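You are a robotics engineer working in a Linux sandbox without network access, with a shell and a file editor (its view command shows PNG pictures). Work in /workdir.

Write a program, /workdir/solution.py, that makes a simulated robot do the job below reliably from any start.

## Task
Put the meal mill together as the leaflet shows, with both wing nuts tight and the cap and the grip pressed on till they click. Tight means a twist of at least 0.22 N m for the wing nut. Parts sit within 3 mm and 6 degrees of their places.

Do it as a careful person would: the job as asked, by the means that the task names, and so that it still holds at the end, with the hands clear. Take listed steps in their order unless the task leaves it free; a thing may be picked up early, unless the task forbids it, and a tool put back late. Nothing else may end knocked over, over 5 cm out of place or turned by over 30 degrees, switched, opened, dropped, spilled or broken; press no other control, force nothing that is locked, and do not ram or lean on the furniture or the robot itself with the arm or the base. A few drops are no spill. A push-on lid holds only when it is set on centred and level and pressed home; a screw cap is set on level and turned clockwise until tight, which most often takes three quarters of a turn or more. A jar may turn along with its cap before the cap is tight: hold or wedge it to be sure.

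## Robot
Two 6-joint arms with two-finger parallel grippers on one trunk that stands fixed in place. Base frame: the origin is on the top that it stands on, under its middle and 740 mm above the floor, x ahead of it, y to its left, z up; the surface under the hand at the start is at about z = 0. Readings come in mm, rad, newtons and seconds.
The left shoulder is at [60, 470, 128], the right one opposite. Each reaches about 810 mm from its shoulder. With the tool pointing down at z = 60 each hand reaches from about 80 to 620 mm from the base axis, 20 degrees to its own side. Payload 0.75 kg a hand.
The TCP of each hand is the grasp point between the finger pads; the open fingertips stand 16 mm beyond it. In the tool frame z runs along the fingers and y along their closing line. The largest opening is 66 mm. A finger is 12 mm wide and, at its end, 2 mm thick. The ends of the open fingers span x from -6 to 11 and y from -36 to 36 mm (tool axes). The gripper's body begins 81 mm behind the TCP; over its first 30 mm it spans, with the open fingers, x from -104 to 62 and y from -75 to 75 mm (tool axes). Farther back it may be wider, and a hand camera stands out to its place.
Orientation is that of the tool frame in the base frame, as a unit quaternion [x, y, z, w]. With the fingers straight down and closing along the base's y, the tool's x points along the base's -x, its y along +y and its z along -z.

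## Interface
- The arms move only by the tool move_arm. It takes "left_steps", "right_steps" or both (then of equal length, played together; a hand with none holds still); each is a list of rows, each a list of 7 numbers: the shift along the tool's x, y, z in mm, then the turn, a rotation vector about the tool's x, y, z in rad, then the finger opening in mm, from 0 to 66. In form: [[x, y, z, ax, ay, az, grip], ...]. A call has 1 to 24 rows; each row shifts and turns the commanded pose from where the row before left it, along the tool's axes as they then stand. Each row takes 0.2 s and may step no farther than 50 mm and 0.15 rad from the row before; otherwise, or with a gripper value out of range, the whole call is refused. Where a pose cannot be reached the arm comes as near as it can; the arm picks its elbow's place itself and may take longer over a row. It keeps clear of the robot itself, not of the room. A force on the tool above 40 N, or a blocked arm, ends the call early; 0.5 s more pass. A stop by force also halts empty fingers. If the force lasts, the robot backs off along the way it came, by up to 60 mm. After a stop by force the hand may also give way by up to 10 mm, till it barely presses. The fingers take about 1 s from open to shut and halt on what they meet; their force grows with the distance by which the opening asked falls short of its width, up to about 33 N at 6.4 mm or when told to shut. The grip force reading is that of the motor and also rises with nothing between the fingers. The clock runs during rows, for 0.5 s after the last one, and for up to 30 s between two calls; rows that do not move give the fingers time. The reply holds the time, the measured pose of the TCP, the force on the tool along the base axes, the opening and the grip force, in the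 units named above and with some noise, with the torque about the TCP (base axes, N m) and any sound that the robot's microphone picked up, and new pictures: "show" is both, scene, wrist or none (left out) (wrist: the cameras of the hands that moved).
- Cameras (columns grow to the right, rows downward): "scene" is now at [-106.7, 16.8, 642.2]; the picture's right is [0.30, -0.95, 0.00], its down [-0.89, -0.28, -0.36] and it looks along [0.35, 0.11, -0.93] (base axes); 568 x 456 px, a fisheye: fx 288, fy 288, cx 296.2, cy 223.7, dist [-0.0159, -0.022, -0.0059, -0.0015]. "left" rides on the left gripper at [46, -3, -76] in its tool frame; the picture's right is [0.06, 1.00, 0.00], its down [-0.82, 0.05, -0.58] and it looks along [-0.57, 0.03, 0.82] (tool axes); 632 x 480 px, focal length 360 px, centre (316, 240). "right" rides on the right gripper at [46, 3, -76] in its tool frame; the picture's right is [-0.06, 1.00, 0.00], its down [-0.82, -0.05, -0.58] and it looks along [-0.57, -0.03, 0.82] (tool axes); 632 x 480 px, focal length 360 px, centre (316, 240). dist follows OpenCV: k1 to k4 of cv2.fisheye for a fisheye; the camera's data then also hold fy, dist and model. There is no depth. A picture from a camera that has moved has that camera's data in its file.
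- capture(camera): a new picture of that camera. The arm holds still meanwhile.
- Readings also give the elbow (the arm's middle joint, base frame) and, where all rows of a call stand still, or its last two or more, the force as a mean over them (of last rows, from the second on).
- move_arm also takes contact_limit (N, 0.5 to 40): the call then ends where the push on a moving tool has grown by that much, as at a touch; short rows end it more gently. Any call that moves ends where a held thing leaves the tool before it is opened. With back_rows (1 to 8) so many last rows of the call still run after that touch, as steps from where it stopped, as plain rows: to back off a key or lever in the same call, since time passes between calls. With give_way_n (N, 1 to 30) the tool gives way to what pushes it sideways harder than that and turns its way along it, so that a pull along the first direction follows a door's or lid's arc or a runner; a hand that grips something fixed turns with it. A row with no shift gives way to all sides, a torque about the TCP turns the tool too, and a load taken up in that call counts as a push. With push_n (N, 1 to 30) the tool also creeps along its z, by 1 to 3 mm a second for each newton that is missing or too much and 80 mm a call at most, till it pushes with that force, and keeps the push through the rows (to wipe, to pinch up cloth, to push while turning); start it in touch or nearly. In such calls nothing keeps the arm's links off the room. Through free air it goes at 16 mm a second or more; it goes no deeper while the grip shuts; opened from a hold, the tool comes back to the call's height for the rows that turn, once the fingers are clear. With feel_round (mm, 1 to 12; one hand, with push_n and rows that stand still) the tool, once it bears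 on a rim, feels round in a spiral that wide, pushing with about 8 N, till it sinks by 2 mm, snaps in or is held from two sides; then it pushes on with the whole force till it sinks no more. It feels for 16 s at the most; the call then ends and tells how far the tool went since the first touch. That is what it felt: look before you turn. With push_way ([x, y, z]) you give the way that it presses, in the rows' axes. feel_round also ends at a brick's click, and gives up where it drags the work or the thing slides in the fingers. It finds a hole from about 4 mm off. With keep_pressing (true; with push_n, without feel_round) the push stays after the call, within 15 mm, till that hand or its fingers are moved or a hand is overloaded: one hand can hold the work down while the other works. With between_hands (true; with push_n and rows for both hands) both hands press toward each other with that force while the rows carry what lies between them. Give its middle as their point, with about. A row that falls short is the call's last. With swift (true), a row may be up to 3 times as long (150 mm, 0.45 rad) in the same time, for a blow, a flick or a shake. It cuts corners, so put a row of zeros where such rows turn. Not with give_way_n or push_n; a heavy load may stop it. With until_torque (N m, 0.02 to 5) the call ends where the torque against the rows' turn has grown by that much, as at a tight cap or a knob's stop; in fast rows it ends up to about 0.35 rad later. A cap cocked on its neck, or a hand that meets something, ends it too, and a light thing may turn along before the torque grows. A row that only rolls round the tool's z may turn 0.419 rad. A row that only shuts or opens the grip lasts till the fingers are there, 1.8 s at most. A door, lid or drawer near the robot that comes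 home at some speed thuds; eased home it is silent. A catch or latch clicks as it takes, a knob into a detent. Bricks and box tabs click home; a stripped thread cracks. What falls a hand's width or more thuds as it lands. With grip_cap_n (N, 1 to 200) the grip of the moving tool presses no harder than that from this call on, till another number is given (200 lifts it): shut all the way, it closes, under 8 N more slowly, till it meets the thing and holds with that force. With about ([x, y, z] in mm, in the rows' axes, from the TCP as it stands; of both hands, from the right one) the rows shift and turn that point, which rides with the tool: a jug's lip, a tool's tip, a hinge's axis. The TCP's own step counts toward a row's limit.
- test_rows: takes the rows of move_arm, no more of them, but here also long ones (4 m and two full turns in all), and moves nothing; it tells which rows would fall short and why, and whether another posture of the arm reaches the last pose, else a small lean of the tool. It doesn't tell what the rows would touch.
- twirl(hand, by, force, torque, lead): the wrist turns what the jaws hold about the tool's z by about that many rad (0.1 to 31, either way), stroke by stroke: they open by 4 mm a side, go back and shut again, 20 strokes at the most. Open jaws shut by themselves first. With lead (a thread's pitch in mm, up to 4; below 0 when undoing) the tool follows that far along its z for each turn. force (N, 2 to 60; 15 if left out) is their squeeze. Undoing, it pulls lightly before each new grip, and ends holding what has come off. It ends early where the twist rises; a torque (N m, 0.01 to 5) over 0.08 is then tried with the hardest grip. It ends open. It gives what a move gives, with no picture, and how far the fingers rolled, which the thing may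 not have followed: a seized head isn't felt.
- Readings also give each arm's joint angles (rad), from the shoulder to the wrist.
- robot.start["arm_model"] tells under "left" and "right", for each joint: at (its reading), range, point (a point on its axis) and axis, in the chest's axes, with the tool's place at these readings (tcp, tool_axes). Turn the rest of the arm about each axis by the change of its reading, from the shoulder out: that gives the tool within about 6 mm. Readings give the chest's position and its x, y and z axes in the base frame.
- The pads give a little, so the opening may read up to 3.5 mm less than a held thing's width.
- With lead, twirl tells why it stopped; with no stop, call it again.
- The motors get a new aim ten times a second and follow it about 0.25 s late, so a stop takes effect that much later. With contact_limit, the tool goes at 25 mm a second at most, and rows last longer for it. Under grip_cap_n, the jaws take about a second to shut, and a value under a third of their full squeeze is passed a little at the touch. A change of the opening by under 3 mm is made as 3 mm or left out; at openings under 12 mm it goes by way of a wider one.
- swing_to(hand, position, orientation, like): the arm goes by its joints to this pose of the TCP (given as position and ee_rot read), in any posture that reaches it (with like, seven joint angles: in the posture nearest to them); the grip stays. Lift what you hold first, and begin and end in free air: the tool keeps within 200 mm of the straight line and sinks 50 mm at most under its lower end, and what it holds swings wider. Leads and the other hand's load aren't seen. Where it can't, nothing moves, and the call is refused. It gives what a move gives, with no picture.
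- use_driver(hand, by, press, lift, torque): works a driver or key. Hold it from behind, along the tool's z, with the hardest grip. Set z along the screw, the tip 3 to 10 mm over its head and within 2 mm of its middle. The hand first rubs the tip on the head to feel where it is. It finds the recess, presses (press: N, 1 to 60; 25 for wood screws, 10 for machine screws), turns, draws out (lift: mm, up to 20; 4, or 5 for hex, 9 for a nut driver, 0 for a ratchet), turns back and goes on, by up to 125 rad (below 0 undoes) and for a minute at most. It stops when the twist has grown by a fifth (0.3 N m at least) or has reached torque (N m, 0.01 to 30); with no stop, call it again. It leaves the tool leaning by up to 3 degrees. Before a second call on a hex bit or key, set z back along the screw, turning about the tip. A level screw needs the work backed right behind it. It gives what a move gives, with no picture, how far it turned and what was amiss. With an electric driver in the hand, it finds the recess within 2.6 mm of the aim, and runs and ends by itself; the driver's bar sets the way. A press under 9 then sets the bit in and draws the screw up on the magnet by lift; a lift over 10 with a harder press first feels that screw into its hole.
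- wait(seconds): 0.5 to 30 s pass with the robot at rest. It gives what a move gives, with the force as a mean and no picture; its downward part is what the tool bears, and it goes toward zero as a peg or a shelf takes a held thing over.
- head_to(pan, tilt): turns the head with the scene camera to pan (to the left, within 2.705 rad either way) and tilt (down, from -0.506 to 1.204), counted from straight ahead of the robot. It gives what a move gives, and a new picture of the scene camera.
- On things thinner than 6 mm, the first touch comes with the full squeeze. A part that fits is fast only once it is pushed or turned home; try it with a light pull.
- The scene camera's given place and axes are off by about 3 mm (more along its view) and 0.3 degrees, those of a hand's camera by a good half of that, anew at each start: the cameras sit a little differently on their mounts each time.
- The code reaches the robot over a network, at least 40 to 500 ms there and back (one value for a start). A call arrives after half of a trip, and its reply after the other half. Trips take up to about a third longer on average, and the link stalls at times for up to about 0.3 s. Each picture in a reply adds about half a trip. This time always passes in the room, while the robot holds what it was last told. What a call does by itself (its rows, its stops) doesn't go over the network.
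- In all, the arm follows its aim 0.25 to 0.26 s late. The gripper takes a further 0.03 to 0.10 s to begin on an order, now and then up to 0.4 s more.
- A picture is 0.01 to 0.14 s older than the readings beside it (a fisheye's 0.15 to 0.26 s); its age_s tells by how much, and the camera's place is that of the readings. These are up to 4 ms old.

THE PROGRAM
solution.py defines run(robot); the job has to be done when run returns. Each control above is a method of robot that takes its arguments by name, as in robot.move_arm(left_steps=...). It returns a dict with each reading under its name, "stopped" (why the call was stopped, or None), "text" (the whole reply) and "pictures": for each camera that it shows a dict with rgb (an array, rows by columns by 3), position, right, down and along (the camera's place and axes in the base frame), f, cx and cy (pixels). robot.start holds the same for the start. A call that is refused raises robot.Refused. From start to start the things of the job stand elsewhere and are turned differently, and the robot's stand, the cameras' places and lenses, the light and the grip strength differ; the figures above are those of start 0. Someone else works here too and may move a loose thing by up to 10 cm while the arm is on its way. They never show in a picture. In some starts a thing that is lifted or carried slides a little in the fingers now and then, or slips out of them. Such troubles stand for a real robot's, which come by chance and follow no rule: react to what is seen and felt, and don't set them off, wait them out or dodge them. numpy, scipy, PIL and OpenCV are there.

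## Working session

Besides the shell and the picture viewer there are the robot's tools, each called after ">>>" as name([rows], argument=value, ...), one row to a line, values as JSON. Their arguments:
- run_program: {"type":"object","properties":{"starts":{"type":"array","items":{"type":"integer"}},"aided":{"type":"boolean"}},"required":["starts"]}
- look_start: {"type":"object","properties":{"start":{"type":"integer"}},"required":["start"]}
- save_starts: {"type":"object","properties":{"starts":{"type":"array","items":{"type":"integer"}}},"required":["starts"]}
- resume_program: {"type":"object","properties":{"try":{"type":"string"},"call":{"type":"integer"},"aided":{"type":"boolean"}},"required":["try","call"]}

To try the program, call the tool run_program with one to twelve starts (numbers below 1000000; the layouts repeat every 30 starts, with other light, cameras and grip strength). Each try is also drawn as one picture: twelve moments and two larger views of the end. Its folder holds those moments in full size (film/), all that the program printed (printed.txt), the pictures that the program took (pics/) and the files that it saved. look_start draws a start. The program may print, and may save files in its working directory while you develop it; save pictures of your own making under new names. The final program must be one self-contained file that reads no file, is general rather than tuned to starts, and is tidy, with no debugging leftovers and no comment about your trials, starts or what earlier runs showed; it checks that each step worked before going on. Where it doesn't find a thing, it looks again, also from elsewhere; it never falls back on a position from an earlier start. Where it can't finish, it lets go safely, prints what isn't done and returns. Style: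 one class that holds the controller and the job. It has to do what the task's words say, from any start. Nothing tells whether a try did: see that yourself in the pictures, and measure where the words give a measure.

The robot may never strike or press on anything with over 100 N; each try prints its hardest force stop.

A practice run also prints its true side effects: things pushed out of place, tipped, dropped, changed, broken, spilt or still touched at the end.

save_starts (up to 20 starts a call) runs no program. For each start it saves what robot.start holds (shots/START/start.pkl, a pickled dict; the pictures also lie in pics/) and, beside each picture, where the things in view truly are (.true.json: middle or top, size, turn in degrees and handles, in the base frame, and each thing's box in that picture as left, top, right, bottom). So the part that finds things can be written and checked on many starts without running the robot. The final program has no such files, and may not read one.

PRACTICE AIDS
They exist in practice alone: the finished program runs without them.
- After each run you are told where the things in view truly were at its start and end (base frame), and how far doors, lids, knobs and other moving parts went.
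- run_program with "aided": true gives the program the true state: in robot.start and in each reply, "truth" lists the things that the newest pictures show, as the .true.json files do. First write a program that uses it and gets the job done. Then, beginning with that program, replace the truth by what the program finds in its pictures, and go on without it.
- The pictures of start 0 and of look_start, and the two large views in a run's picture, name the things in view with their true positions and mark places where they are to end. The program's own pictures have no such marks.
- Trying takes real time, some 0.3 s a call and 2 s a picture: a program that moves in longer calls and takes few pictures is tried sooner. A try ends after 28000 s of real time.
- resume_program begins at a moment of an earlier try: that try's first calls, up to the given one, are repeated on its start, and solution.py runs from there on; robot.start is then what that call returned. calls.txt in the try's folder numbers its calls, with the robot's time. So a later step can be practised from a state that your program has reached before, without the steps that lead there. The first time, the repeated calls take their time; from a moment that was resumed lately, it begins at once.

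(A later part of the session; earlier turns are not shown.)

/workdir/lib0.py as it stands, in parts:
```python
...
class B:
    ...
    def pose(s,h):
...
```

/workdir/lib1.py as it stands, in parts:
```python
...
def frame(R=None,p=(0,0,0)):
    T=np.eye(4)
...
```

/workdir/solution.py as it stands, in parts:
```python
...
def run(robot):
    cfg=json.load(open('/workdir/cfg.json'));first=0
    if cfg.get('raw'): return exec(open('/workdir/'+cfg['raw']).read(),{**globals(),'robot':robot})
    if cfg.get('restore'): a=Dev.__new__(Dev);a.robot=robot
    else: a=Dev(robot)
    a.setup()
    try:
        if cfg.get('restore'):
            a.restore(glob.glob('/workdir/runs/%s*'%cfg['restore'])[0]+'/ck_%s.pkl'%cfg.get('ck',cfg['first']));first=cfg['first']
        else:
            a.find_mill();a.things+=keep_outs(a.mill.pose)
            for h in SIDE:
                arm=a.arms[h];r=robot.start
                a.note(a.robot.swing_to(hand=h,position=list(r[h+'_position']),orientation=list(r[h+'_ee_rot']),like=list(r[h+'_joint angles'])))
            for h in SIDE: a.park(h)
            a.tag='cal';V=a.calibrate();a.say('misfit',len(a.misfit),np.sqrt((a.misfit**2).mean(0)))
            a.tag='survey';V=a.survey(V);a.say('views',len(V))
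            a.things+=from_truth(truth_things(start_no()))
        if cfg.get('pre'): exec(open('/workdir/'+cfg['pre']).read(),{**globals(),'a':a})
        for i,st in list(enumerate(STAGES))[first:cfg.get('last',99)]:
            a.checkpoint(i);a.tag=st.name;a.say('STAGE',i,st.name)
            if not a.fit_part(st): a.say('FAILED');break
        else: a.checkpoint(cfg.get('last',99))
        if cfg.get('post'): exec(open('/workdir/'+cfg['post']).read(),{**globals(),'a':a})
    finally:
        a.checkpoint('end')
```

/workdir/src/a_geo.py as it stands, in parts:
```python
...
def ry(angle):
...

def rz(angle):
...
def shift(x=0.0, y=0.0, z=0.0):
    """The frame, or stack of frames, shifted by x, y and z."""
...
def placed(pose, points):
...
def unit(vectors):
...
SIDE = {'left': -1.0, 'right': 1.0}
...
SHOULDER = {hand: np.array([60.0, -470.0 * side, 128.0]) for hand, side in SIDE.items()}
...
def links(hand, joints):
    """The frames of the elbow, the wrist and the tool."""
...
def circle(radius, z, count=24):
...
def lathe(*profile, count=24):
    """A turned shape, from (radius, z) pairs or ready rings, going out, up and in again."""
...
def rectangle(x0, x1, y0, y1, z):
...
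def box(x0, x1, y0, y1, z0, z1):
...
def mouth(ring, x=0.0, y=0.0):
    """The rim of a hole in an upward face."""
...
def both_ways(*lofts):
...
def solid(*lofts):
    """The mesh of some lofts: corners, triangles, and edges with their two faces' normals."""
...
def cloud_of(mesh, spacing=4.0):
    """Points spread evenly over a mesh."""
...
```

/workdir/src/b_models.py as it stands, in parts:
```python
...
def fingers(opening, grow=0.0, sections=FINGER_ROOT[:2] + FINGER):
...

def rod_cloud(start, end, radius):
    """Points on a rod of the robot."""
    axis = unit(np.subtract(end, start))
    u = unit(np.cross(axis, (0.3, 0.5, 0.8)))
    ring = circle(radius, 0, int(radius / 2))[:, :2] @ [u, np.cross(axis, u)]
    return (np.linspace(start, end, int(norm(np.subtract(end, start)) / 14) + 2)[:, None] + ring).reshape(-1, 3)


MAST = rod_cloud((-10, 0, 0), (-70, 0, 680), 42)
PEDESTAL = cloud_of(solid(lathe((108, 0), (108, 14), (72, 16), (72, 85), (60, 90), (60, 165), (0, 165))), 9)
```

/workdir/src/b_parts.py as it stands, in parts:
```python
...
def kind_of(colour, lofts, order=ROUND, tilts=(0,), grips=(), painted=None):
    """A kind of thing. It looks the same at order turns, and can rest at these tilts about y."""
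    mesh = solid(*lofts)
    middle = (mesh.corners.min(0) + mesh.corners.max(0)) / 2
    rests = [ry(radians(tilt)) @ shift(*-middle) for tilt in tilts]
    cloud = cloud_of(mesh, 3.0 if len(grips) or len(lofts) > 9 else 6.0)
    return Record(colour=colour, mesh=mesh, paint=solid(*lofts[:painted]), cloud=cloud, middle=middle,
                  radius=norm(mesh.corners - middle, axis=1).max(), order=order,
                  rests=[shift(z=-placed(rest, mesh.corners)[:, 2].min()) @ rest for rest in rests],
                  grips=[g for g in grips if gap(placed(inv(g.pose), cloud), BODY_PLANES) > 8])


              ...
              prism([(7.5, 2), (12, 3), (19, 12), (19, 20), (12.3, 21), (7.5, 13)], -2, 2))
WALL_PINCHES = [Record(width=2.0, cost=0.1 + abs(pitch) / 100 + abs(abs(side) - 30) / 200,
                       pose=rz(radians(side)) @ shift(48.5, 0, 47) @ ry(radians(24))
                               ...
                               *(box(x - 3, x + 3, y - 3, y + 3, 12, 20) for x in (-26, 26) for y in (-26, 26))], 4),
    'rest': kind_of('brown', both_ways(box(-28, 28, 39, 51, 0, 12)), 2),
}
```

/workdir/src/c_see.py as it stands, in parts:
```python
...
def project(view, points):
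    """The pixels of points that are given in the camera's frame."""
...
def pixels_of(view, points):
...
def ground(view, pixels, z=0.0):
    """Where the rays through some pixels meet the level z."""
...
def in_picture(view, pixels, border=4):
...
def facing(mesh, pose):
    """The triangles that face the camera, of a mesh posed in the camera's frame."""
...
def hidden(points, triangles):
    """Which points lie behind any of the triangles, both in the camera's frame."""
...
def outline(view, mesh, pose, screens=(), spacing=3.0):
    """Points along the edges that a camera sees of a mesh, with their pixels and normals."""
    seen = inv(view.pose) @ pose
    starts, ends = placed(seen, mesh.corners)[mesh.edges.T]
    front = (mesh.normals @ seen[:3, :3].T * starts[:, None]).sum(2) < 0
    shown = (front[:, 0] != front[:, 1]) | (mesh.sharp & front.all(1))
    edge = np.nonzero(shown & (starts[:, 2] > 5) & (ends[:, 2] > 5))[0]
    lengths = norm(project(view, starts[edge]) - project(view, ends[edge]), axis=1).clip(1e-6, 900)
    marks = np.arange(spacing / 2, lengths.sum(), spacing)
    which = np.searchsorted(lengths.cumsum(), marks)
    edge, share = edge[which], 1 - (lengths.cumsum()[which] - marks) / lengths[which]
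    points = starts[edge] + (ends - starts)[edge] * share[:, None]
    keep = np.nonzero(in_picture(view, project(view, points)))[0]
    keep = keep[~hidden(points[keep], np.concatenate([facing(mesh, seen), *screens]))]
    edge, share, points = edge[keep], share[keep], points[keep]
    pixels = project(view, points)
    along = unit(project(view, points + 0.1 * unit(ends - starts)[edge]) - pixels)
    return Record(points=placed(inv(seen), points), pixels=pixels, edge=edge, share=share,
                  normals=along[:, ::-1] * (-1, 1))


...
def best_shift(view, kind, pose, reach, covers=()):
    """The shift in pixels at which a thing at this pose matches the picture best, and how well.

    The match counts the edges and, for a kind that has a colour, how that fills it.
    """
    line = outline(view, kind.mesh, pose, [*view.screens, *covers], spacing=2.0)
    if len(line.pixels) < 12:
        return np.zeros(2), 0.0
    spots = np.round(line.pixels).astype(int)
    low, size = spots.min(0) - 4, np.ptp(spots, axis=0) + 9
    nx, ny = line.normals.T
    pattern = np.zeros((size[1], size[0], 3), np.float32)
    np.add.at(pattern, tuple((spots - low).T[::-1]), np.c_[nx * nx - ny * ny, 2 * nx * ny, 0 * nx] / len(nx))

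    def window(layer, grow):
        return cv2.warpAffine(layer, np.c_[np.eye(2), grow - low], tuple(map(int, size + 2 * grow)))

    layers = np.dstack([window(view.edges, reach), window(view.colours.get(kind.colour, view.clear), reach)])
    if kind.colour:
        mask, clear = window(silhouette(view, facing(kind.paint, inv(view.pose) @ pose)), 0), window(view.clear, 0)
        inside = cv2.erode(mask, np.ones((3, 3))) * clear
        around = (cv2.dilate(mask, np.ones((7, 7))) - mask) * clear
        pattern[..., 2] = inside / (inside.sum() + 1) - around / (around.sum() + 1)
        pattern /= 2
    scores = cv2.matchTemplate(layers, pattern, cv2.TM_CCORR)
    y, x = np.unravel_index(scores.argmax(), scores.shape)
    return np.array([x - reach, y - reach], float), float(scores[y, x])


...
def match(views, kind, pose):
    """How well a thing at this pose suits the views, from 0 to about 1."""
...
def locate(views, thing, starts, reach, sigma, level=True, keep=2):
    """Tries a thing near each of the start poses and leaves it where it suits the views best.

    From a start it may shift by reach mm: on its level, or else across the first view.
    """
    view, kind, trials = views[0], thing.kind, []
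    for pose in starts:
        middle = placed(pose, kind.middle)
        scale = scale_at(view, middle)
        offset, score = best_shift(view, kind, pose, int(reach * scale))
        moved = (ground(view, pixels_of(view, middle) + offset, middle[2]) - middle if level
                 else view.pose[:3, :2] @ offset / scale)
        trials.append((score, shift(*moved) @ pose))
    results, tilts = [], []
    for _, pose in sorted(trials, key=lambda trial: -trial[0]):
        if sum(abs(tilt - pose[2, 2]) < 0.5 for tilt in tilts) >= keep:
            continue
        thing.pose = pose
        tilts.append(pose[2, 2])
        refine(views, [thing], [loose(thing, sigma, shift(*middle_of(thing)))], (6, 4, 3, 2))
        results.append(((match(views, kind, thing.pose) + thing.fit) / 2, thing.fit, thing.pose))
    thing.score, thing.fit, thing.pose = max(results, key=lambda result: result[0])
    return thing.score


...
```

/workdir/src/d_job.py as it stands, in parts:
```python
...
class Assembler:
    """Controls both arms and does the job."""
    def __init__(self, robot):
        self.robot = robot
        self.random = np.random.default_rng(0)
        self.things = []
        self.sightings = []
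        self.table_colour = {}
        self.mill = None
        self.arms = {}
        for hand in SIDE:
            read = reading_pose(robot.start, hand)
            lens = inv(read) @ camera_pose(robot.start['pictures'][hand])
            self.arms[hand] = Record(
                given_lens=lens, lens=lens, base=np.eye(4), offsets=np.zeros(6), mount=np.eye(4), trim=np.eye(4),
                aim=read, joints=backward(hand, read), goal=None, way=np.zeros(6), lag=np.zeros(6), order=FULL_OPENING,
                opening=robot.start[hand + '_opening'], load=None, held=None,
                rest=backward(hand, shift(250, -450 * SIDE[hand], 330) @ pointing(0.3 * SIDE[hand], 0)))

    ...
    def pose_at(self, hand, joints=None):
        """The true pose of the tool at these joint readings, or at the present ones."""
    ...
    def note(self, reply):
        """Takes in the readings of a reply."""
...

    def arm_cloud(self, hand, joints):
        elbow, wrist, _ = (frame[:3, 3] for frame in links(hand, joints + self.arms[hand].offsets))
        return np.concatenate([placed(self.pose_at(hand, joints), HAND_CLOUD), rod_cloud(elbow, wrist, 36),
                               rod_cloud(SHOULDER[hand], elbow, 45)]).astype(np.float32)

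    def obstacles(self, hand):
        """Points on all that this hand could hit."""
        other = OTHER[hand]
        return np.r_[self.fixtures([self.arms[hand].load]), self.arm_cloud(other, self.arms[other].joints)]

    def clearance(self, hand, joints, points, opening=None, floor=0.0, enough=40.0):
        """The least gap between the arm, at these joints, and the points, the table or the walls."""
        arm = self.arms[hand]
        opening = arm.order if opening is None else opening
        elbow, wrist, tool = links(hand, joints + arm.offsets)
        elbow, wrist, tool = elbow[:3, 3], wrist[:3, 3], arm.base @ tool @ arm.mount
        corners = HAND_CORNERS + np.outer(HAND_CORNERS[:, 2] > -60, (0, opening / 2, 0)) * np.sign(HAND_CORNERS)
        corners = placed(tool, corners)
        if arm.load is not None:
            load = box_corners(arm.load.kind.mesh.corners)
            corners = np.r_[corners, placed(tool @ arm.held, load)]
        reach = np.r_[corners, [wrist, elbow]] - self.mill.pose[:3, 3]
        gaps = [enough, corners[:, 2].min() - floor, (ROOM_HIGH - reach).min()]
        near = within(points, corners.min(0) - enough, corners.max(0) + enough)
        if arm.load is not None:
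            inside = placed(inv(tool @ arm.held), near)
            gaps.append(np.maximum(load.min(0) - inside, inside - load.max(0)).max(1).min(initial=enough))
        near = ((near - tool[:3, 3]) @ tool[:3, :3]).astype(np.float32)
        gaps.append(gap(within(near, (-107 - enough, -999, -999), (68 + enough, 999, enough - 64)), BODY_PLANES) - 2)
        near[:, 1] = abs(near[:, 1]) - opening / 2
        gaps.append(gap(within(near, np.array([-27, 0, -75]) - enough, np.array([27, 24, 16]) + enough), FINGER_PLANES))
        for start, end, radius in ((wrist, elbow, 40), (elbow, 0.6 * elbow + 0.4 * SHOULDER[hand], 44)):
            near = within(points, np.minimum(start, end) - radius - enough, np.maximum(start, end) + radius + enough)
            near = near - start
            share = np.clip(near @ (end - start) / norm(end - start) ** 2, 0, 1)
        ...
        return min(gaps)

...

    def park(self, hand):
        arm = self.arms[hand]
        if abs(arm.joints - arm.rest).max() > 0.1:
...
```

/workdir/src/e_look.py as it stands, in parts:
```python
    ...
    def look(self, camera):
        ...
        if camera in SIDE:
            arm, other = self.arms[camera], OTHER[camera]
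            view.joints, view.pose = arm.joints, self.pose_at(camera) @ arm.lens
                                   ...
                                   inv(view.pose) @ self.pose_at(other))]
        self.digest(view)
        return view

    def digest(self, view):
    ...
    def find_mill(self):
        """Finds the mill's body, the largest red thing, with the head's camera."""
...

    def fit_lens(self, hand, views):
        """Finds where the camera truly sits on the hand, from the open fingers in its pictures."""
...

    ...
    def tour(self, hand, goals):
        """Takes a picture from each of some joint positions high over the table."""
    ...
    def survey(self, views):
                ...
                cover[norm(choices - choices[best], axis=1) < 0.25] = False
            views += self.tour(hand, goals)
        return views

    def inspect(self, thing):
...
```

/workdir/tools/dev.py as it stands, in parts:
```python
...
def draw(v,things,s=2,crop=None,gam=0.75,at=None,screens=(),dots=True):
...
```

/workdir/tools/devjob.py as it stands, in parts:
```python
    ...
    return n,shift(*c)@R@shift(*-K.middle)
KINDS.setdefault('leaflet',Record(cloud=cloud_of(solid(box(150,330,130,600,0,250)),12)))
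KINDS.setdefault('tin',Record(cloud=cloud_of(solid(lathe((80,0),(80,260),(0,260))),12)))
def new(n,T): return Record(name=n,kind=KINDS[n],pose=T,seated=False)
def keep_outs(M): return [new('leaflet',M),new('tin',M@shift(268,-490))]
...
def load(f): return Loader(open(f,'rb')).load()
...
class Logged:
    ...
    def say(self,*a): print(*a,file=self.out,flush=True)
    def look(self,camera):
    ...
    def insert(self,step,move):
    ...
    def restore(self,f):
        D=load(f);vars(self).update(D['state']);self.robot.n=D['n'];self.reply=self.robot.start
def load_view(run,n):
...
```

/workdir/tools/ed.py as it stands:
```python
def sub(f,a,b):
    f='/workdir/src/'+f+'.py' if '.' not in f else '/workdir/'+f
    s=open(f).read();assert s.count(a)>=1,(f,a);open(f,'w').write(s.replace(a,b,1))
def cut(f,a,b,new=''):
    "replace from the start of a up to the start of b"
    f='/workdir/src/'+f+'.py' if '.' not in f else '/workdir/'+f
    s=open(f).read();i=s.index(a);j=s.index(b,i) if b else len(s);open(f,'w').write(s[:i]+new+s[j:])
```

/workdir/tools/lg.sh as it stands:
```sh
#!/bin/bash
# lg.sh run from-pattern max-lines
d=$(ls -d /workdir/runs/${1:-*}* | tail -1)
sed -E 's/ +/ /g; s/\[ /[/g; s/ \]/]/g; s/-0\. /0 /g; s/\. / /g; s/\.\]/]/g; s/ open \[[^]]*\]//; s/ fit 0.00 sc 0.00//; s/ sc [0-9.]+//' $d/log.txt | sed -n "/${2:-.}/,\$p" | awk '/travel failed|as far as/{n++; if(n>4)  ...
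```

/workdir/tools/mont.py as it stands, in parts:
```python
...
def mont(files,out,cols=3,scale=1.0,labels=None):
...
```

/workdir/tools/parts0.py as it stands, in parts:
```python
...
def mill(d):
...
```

```bash
cd /workdir && tools/lg.sh 024 "STAGE 5" 140 | grep -v -E "settled|sighted|pre-grasp| grasp"
```

```text
STAGE 5 hopper
 308 inspect hopper d=[-1 -0.1 -3.3] r=[-0.1 -0.1 0.2] fit 0.78 [308]
 plan hopper left pitch 0 final True moves 1 drop 0 to [0 0 0] 0.0s
 317 in hand d=[-0.3 3.5 -1.8] r=[0.2 1.7 3.3] fit 0.58 [317]
 323 entry d=[3.3 1 1] r=[0.7 0 0.5] fit 0.77 [322, 323]
 346 gate 50 short -1.2 d=[-1.4 0.1 -1.2] r=[0.3 0.1 -0.2] fit 0.80 
 349 gate 10 short 0.0 d=[-1.5 0.3 0] r=[0.2 0 -0] fit 0.80 
 350 seat short 2.9 d=[-1.1 -1 -1.1] r=[-0.1 -0.1 -0.1] fit 0.80 
 354 seated d=[-1.1 -0.6 -0.1] r=[0.1 -0.2 0.2] fit 0.74 [353, 354]
 TRUE mill shaft [340 -30 150] y-88 t0 ; hopper [339 -30 132] y-90 t0
CHECKPOINT 6 call 354 real 142 (robot 119) clock 762
STAGE 6 spacer
 358 inspect spacer d=[-0.7 1.1 -0.1] r=[0 0 -139.4] fit 0.62 [358]
 plan spacer left pitch -12 final True moves 1 drop 0 to [0 0 0] 0.6s
 366 in hand d=[0.2 0.1 -3.4] r=[0.6 -0.1 0] fit 0.73 [366]
 380 gate 44 short 4.2 d=[-1.4 -0.9 4.2] r=[-0.1 -0.1 -0.4] fit 0.58 
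 400 gate 44 short 0.1 d=[-0.6 -1 0.1] r=[0 0.2 -0.4] fit 0.64 
 403 seat short 3.3 d=[-1.4 -2 -0.7] r=[-0.3 0.2 -0.5] fit 0.64 
 407 seated d=[-0.5 0 -0.4] r=[-0.5 -0.6 -1] fit 0.70 [406, 407]
 TRUE mill shaft [340 -30 150] y-88 t0 ; spacer [340 44 175] y-99 t0
CHECKPOINT 7 call 407 real 267 (robot 234) clock 878
STAGE 7 spacer
 412 inspect spacer d=[0.2 1.1 -0] r=[0 0 -65.4] fit 0.62 [412]
 plan spacer left pitch -43 final True moves 1 drop 2 to [0 0 0] 2.3s
 422 in hand d=[-0.3 -1.4 -2.1] r=[-0.2 -0.2 -0.2] fit 0.77 [422]
 438 gate 44 short -0.1 d=[-0.1 0.2 -0.1] r=[0.2 0.4 0.1] fit 0.68 
 441 seat short 2.2 d=[-0.2 -0.8 4.2] r=[-0.4 0.2 0.3] fit 0.68 
 445 seated d=[0.3 -0.2 -0.7] r=[-0.8 0 3.3] fit 0.70 [444, 445]
 TRUE mill shaft [340 -30 150] y-88 t0 ; spacer [340 -104 175] y133 t0 ; spacer [340 44 175] y-99 t0
CHECKPOINT 8 call 445 real 371 (robot 326) clock 974
STAGE 8 bridge
 449 inspect bridge d=[1.1 2.5 -0.8] r=[0 0 0.4] fit 0.69 [449]
 plan bridge right pitch -24 final True moves 1 drop 0 to [0 0 0] 0.0s
 458 in hand d=[0.2 -0.7 -1.4] r=[0.7 0.3 0.2] fit 0.84 [458]
 [459 move_arm] stopped in row 6 (right hand): the held thing left the tool; the commanded pose is now the measured one 
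 travel failed right [0.9 0.39 0.9 0.23 1.54 2.48]
 TRUE mill shaft [340 -30 150] y-88 t0
FAILED
CHECKPOINT end call 459 real 407 (robot 361) clock 1021
```

```bash
cd /workdir && python - <<'E'
import sys;sys.path.insert(0,'/workdir/tools')
from devjob import *
ims=[];lab=[]
for f in sorted(glob.glob('runs/020_start0/v/*.pkl')):
    n=int(f[-8:-4])
    if n>73: break
    v=load_view('020',n);ims.append(cv2.resize(np.ascontiguousarray(v.rgb[::-1,::-1,::-1] if v.dist is None else v.rgb[:,:,::-1]),(316,240),interpolation=cv2.INTER_AREA));lab.append(f'{n} {v.camera[0]} z{v.pose[2,3]:.0f}')
mont(ims,'view/a.png',6,1,lab)
E
```

```text
(no output)
```

View /workdir/view/a.png

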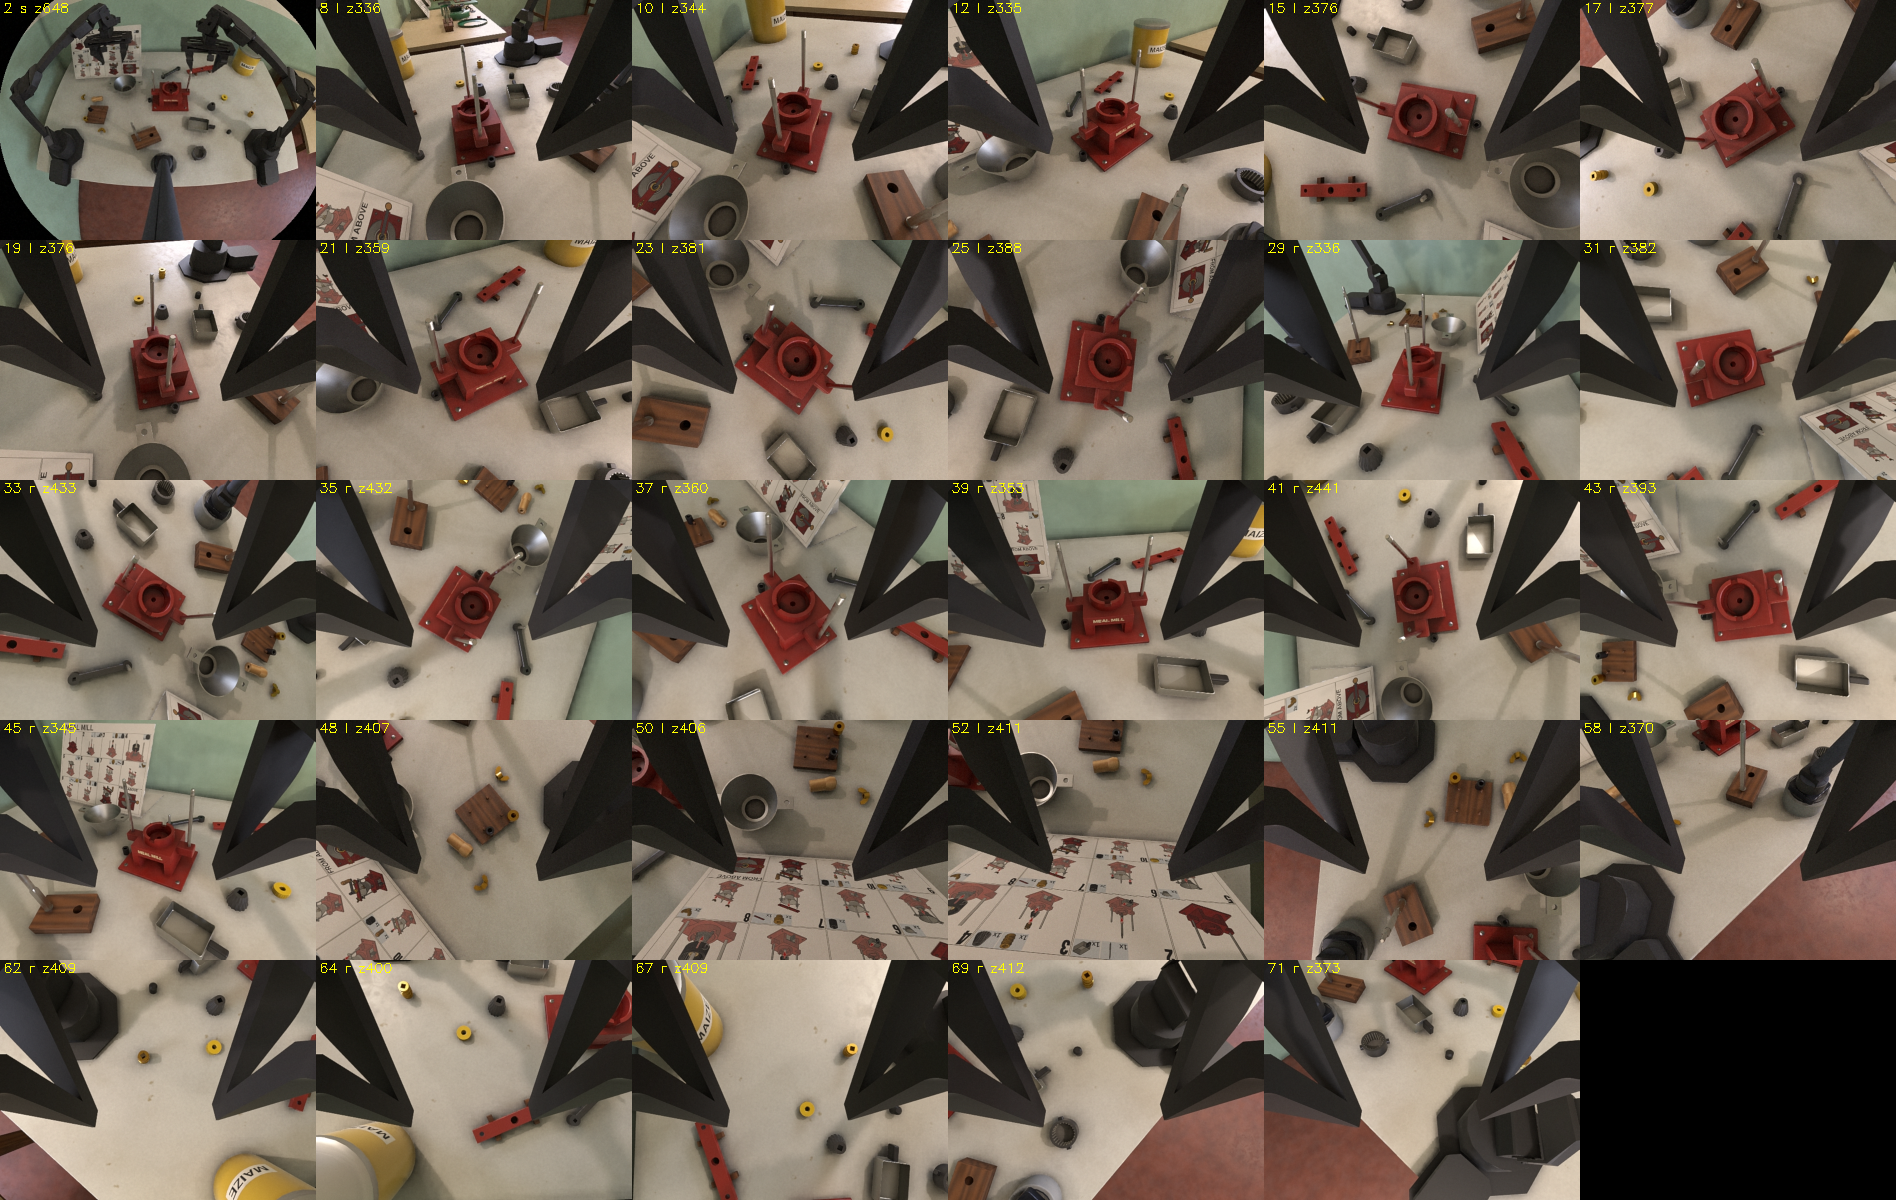

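```bash
cd /workdir && python - <<'E'
import sys;sys.path.insert(0,'/workdir/tools')
from devjob import *
ims=[]
for run,n,(x0,y0,w,h),s in (('020',45,(100,0,240,200),3),('020',2,(100,50,160,133),4.5),('021',325,(420,120,212,280),2.14)):
    v=load_view(run,n);im=v.rgb[::-1,::-1,::-1] if v.dist is None else v.rgb[:,:,::-1]
    im=cv2.resize(np.ascontiguousarray(im[y0:y0+h,x0:x0+w]),None,fx=s,fy=s,interpolation=cv2.INTER_CUBIC)[:598];ims.append(im)
cv2.imwrite('view/a.png',np.hstack(ims));print([i.shape for i in ims])
print(load('runs/020_start0/ck_0.pkl')['state']['mill'].pose[:3,3])
E
```

```text
[(598, 720, 3), (598, 720, 3), (598, 454, 3)]
[341.96 -28.23  -0.  ]
```

View /workdir/view/a.png

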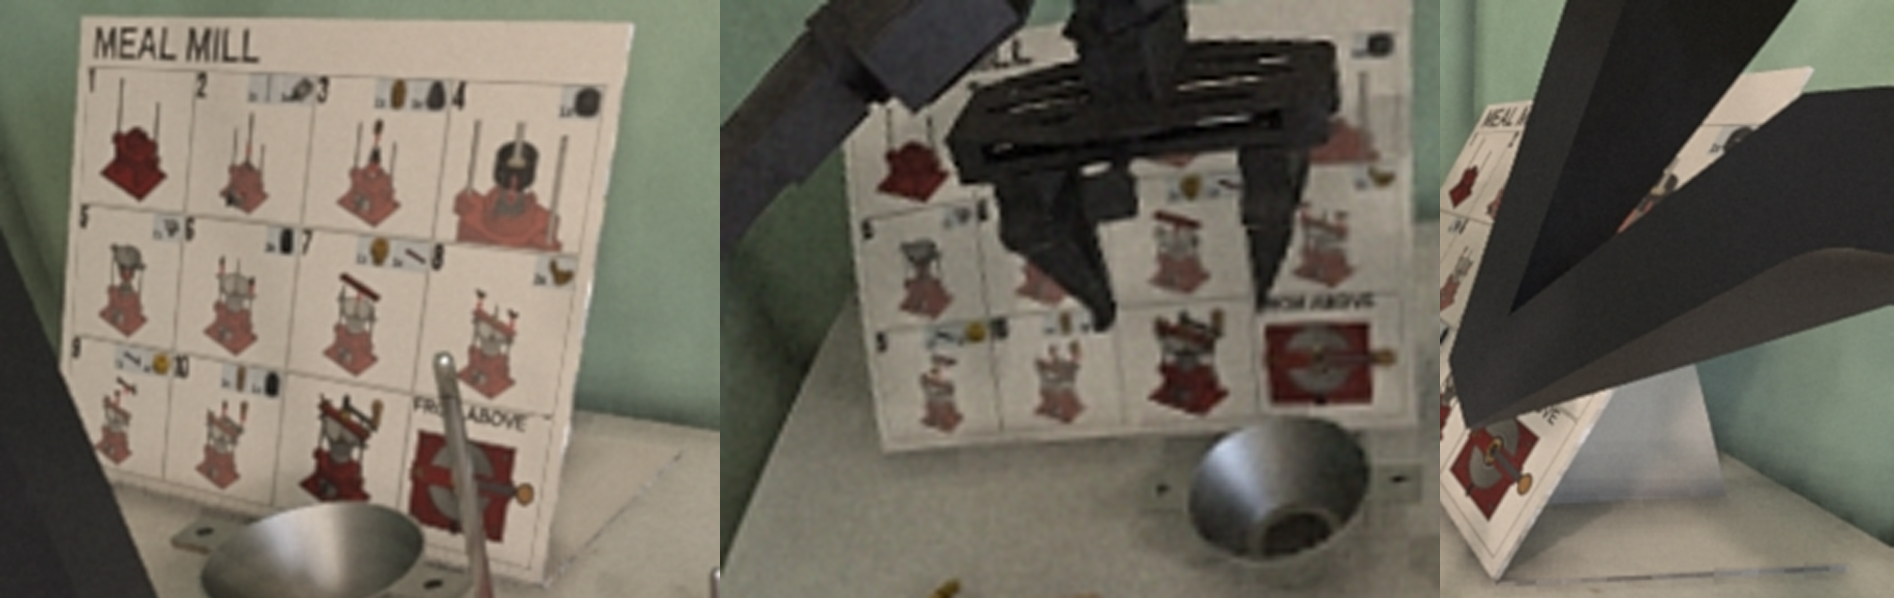

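```bash
cd /workdir && python - <<'E'
import sys;sys.path.insert(0,'/workdir/tools')
from devjob import *
A,S,B=load_view('020',45),load_view('020',2),load_view('021',325)
st=load('runs/020_start0/ck_0.pkl')['state'];a=Assembler.__new__(Assembler);vars(a).update(st)
A.pose=a.pose_at('right',A.joints)@a.arms['right'].lens
fa=lambda x,y:np.array([631-(100+x/3-.5),479-(y/3-.5)]);fs=lambda x,y:np.array([100+(x-720)/4.5-.5,50+y/4.5-.5]);fb=lambda x,y:np.array([631-(420+(x-1440)/2.14-.5),479-(120+y/2.14-.5)])
def tri(*obs):
    r=least_squares(lambda p:np.concatenate([pixels_of(v,p[None])[0]-u for v,u in obs]),[600,300,200]);return r.x.round(),r.fun.round(1)
print(B.camera,'TR',tri((A,fa(630,22)),(B,fb(1811,68))),'TL',tri((A,fa(82,17)),(B,fb(1486,103))))
print('BR',ground(A,fa(546,585)),ground(S,fs(1418,413)),ground(B,fb(1496,580)),'BL',ground(S,fs(885,452)))
E
```

```text
right TR (array([654., 126., 264.]), array([ 0.5, -1.2, -0.2,  0.8])) TL (array([656., 541., 266.]), array([ 0. , -0.1, -0. ,  0.1]))
BR [504.88 125.28   0.  ] [515.21 126.28   0.  ] [499.31 126.54   0.  ] BL [515.35 549.08   0.  ]
```

```bash
cd /workdir && python - <<'E'
import sys;sys.path.insert(0,'tools')
from ed import *
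cut('a_geo',"def rod_cloud(","PEDESTAL =",'''def rod(start, end, radius):
    """The loft of a rod of the robot."""
    axis = unit(np.subtract(end, start))
    u = unit(np.cross(axis, (0.3, 0.5, 0.8)))
    ring = circle(radius, 0, int(radius / 2))[:, :2] @ [u, np.cross(axis, u)]
    return np.linspace(start, end, int(norm(np.subtract(end, start)) / 14) + 2)[:, None] + ring


MAST = rod((-10, 0, 0), (-70, 0, 680), 42).reshape(-1, 3)
''') if 'def rod_cloud' in open('src/a_geo.py').read() else cut('b_models',"def rod_cloud(","PEDESTAL =",'''def rod(start, end, radius):
    """The loft of a rod of the robot."""
    axis = unit(np.subtract(end, start))
    u = unit(np.cross(axis, (0.3, 0.5, 0.8)))
    ring = circle(radius, 0, int(radius / 2))[:, :2] @ [u, np.cross(axis, u)]
    return np.linspace(start, end, int(norm(np.subtract(end, start)) / 14) + 2)[:, None] + ring


MAST = rod((-10, 0, 0), (-70, 0, 680), 42).reshape(-1, 3)
''')
cut('d_job',"    def arm_cloud(","    def obstacles(",'''    def arm_rods(self, hand, joints):
        elbow, wrist, _ = (frame[:3, 3] for frame in links(hand, joints + self.arms[hand].offsets))
        return rod(elbow, wrist, 36), rod(SHOULDER[hand], elbow, 45)

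    def arm_cloud(self, hand, joints):
        rods = [loft.reshape(-1, 3) for loft in self.arm_rods(hand, joints)]
        return np.concatenate([placed(self.pose_at(hand, joints), HAND_CLOUD), *rods]).astype(np.float32)

    def arm_mesh(self, hand):
        arm, tool = self.arms[hand], self.pose_at(hand)
        return solid(*(placed(tool, loft) for loft in (*fingers(arm.opening, 1.5), *HAND_BODY)),
                     *(loft[[0, -1]] for loft in self.arm_rods(hand, arm.joints)))

''')
cut('e_look',"            arm, other = self.arms[camera]","        self.digest(view)","""            arm = self.arms[camera]
            view.joints, view.pose = arm.joints, self.pose_at(camera) @ arm.lens
            view.screens.append(facing(solid(*fingers(arm.opening, 0.9)), inv(arm.lens)))
        view.screens += [facing(self.arm_mesh(hand), inv(view.pose)) for hand in SIDE if hand != camera]
""")
sub('b_parts',"    'rest': kind_of('brown', both_ways(box(-28, 28, 39, 51, 0, 12)), 2),\n","""    'rest': kind_of('dark', both_ways(box(-28, 28, 39, 51, 0, 12)), 2),
    'tin': kind_of('gold', [lathe((66, 0), (66, 150)), lathe((66, 150), (66, 176), (0, 176))], painted=1),
    'leaflet': kind_of('red', [placed(shift(-75) @ ry(-pi / 3), loft) for loft in (
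        *(mouth(rectangle(x + 12, x + 36, y + 34, y + 68, 0.1)) for x, y in PANELS), box(0, 303, -209, 209, -3, 0),
        *(mouth(rectangle(x, x + 88, y, y + 102, 0)) for x, y in PANELS))], 1, painted=len(PANELS)),
""")
sub('b_parts',"WALL_PINCHES =","PANELS = list(product(range(6, 200, 88), range(-204, 200, 102)))\nWALL_PINCHES =")
sub('b_parts',"    cloud = cloud_of(mesh, 3.0 if len(grips) or len(lofts) > 9 else 6.0)\n","    radius = norm(mesh.corners - middle, axis=1).max()\n    cloud = cloud_of(mesh, 3.0 if len(grips) or len(lofts) > 9 and radius < 200 else 6.0 if radius < 90 else 12.0)\n")
sub('b_parts',"radius=norm(mesh.corners - middle, axis=1).max(), order","radius=radius, order")
cut('e_look',"    def fit_lens(","    def fit_lens(",'''    def find_clutter(self):
        """Finds the tall things at the back of the table, which the arms have to keep off."""
        view = self.look('scene')
        spots = list(product(range(400, 800, 90), range(-630, 631, 90)))
        for name, yaws in (('leaflet', range(-45, 46, 15)), ('tin', [0])):
            thing = Record(name=name, kind=KINDS[name], seated=False)
            starts = [shift(x, y) @ rz(radians(yaw)) for x, y in spots for yaw in yaws]
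            if locate([view], thing, starts, 60, (20, 20, 0, 0, 0, 0.2), keep=5) > 0.25:
                self.things.append(thing)

''')
cut('tools/devjob.py',"KINDS.setdefault('leaflet'","def new(","")
E
cat > /tmp/l.py <<'E'
import sys;sys.path.insert(0,'/workdir/tools')
from devjob import *
class Fake:
    def __init__(s,st): s.start=st
    def capture(s,camera): return s.start
    def head_to(s,**k): return s.start
ims=[]
for k in range(0,30,3):
    st=pickle.load(open(f'/workdir/shots/{k}/start.pkl','rb'));a=Assembler(Fake(st));a.find_mill();t=time.time();a.find_clutter()
    print(k,a.mill.pose[:2,3].round(),[(t.name,(inv(a.mill.pose)@t.pose)[:2,3].round(),round(np.degrees(t.pose[1,0])),round(t.score,2)) for t in a.things[1:]],'%.1fs'%(time.time()-t))
    v=a.look('scene');ims.append(draw(v,a.things[1:],1.6)[30:400,100:800])
mont(ims[:4],'/workdir/view/a.png',2)
E
python /tmp/l.py
```

```text
0 [339. -27.] [('tin', array([ 245., -441.]), 0, np.float64(0.44))] 4.3s
3 [341. -28.] [('leaflet', array([236., 372.]), 2, np.float64(0.38)), ('tin', array([ 261., -476.]), 0, np.float64(0.56))] 4.4s
6 [289. -79.] [('tin', array([393., 276.]), 0, np.float64(0.37))] 4.7s
9 [339. -26.] [('leaflet', array([250., 371.]), -1, np.float64(0.36)), ('tin', array([ 253., -463.]), 2, np.float64(0.61))] 4.6s
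12 [345. -32.] [('leaflet', array([258., 390.]), 1, np.float64(0.34))] 4.5s
15 [342.  68.] [('leaflet', array([257., 332.]), 1, np.float64(0.35)), ('tin', array([ 276., -464.]), 1, np.float64(0.39))] 4.0s
18 [341.  69.] [('leaflet', array([254., 363.]), 1, np.float64(0.28)), ('tin', array([ 266., -483.]), -1, np.float64(0.46))] 4.0s
21 [ 345. -134.] [('leaflet', array([238., 384.]), 4, np.float64(0.35)), ('tin', array([ 257., -462.]), -1, np.float64(0.48))] 4.5s
24 [339. -23.] [('leaflet', array([226., 404.]), 3, np.float64(0.37)), ('tin', array([ 254., -457.]), 1, np.float64(0.59))] 4.6s
27 [333.  19.] [('leaflet', array([238., 347.]), 3, np.float64(0.33)), ('tin', array([ 259., -471.]), 1, np.float64(0.59))] 4.2s
```

View /workdir/view/a.png

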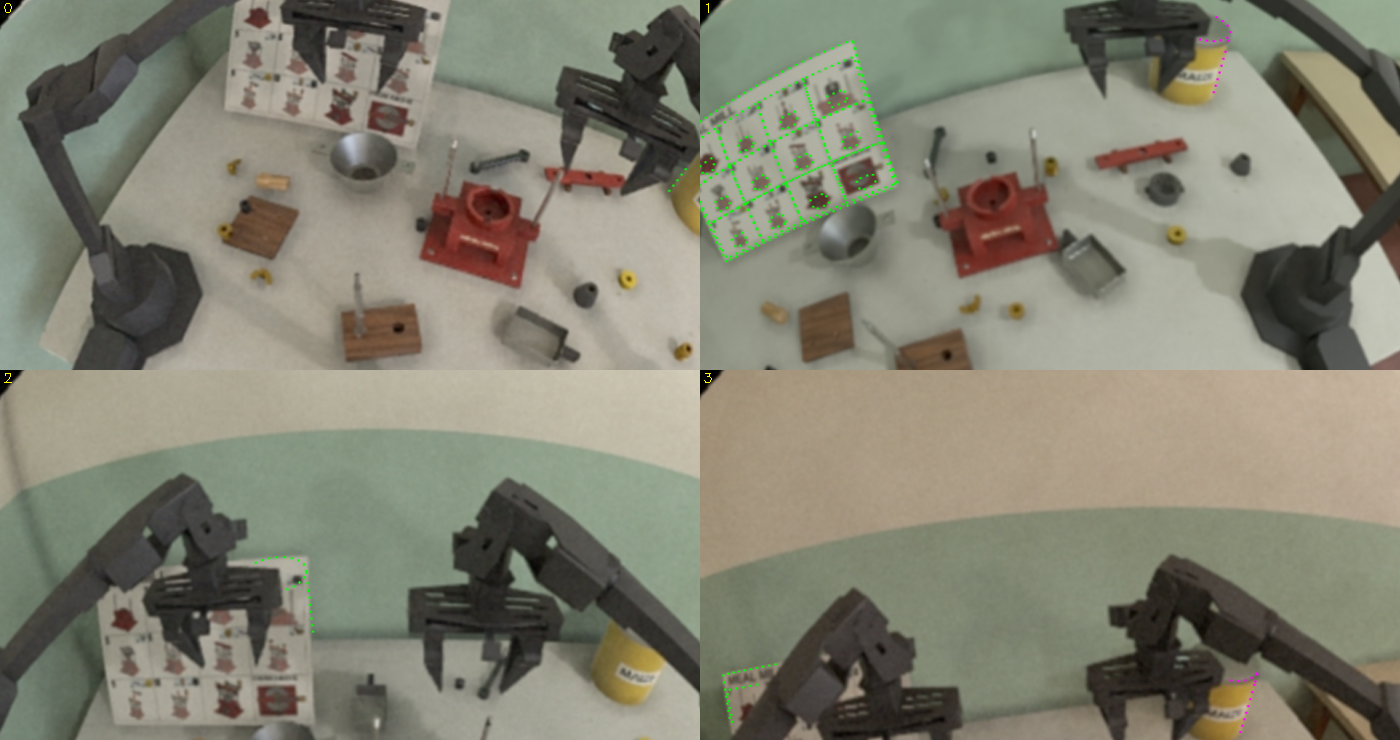

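```bash
cd /workdir && python - <<'E'
import sys;sys.path.insert(0,'tools')
from ed import *
sub('c_see',"    keep = np.nonzero(in_picture(view, project(view, points)))[0]\n    keep = keep[~hidden(points[keep], np.concatenate([facing(mesh, seen), *screens]))]\n",
"""    bare = ~hidden(points, facing(mesh, seen))
    keep = np.nonzero(bare & in_picture(view, project(view, points)))[0]
    if screens:
        keep = keep[~hidden(points[keep], np.concatenate(screens))]
""")
sub('c_see',"normals=along[:, ::-1] * (-1, 1))","normals=along[:, ::-1] * (-1, 1), shown=len(keep) / max(1, bare.sum()))")
sub('c_see',"float(scores[y, x])","max(0.0, scores[y, x]) * min(1.0, line.shown / 0.6) ** 0.5")
sub('c_see',"((match(views, kind, thing.pose) + thing.fit) / 2, thing.fit","(np.sqrt(match(views, kind, thing.pose) * thing.fit), thing.fit")
sub('d_job',"        self.mill = None\n","        self.mill = None\n        self.floor = 215.0\n")
sub('d_job',"corners[:, 2].min() - floor,","corners[:, 2].min() - max(floor, self.floor),")
sub('d_job',"    def park(self, hand):","""    def take_over(self):
        \"\"\"Makes each arm's commanded pose a known one: the pose at which it stands.\"\"\"
        start = self.robot.start
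        for hand in SIDE:
            self.note(self.robot.swing_to(hand=hand, position=list(start[hand + '_position']),
                                          orientation=list(start[hand + '_ee_rot']),
                                          like=list(start[hand + '_joint angles'])))

    def park(self, hand):""")
sub('e_look',"            views += self.tour(hand, goals)\n","            views += self.tour(hand, goals)\n        self.floor = 0.0\n")
cut('solution.py',"            a.find_mill()","            a.tag='cal'","""            a.find_mill();a.take_over()
            for h in SIDE: a.park(h)
            a.find_clutter();a.say('clutter',[(t.name,(inv(a.mill.pose)@t.pose)[:2,3].round(),round(np.degrees(t.pose[1,0])),round(float(t.score),2)) for t in a.things[1:]])
""")
sub('solution.py',"            a.things+=from_truth","            a.views_n=[v.n for v in V];a.view_poses=[v.pose for v in V]\n            a.things+=from_truth")
sub('tools/devjob.py',"vars(self).update(D['state']);","self.floor=0.0;vars(self).update(D['state']);")
sub('tools/devjob.py',"def new(","def new(")
E
grep -n "leaflet\|tin" tools/devjob.py | head; python /tmp/l.py | cut -c1-200; echo '{"last":0}' > cfg.json
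```

```text
17:def keep_outs(M): return [new('leaflet',M),new('tin',M@shift(268,-490))]
21:        if t['name'] in('peg board','shaft block','bridge rest'): continue
0 [339. -27.] [('tin', array([ 250., -458.]), 2, np.float32(0.44))] 4.0s
3 [341. -28.] [('leaflet', array([236., 372.]), 2, np.float32(0.34)), ('tin', array([ 261., -476.]), 0, np.float64(0.51))] 4.2s
6 [289. -79.] [('tin', array([396., 276.]), 1, np.float64(0.33))] 4.3s
9 [339. -26.] [('leaflet', array([250., 371.]), -1, np.float64(0.3)), ('tin', array([ 253., -463.]), 2, np.float64(0.5))] 4.3s
12 [345. -32.] [('leaflet', array([258., 390.]), 1, np.float64(0.31))] 4.3s
15 [342.  68.] [('leaflet', array([257., 332.]), 1, np.float32(0.31)), ('tin', array([ 276., -464.]), 1, np.float32(0.39))] 4.1s
18 [341.  69.] [('leaflet', array([254., 363.]), 1, np.float32(0.26)), ('tin', array([ 266., -483.]), -1, np.float32(0.46))] 4.2s
21 [ 345. -134.] [('leaflet', array([238., 384.]), 4, np.float32(0.32)), ('tin', array([ 257., -462.]), -1, np.float64(0.41))] 4.3s
24 [339. -23.] [('leaflet', array([226., 404.]), 3, np.float64(0.32)), ('tin', array([ 254., -457.]), 1, np.float64(0.54))] 4.5s
27 [333.  19.] [('leaflet', array([238., 347.]), 3, np.float64(0.27)), ('tin', array([ 252., -466.]), 1, np.float64(0.52))] 4.4s
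```

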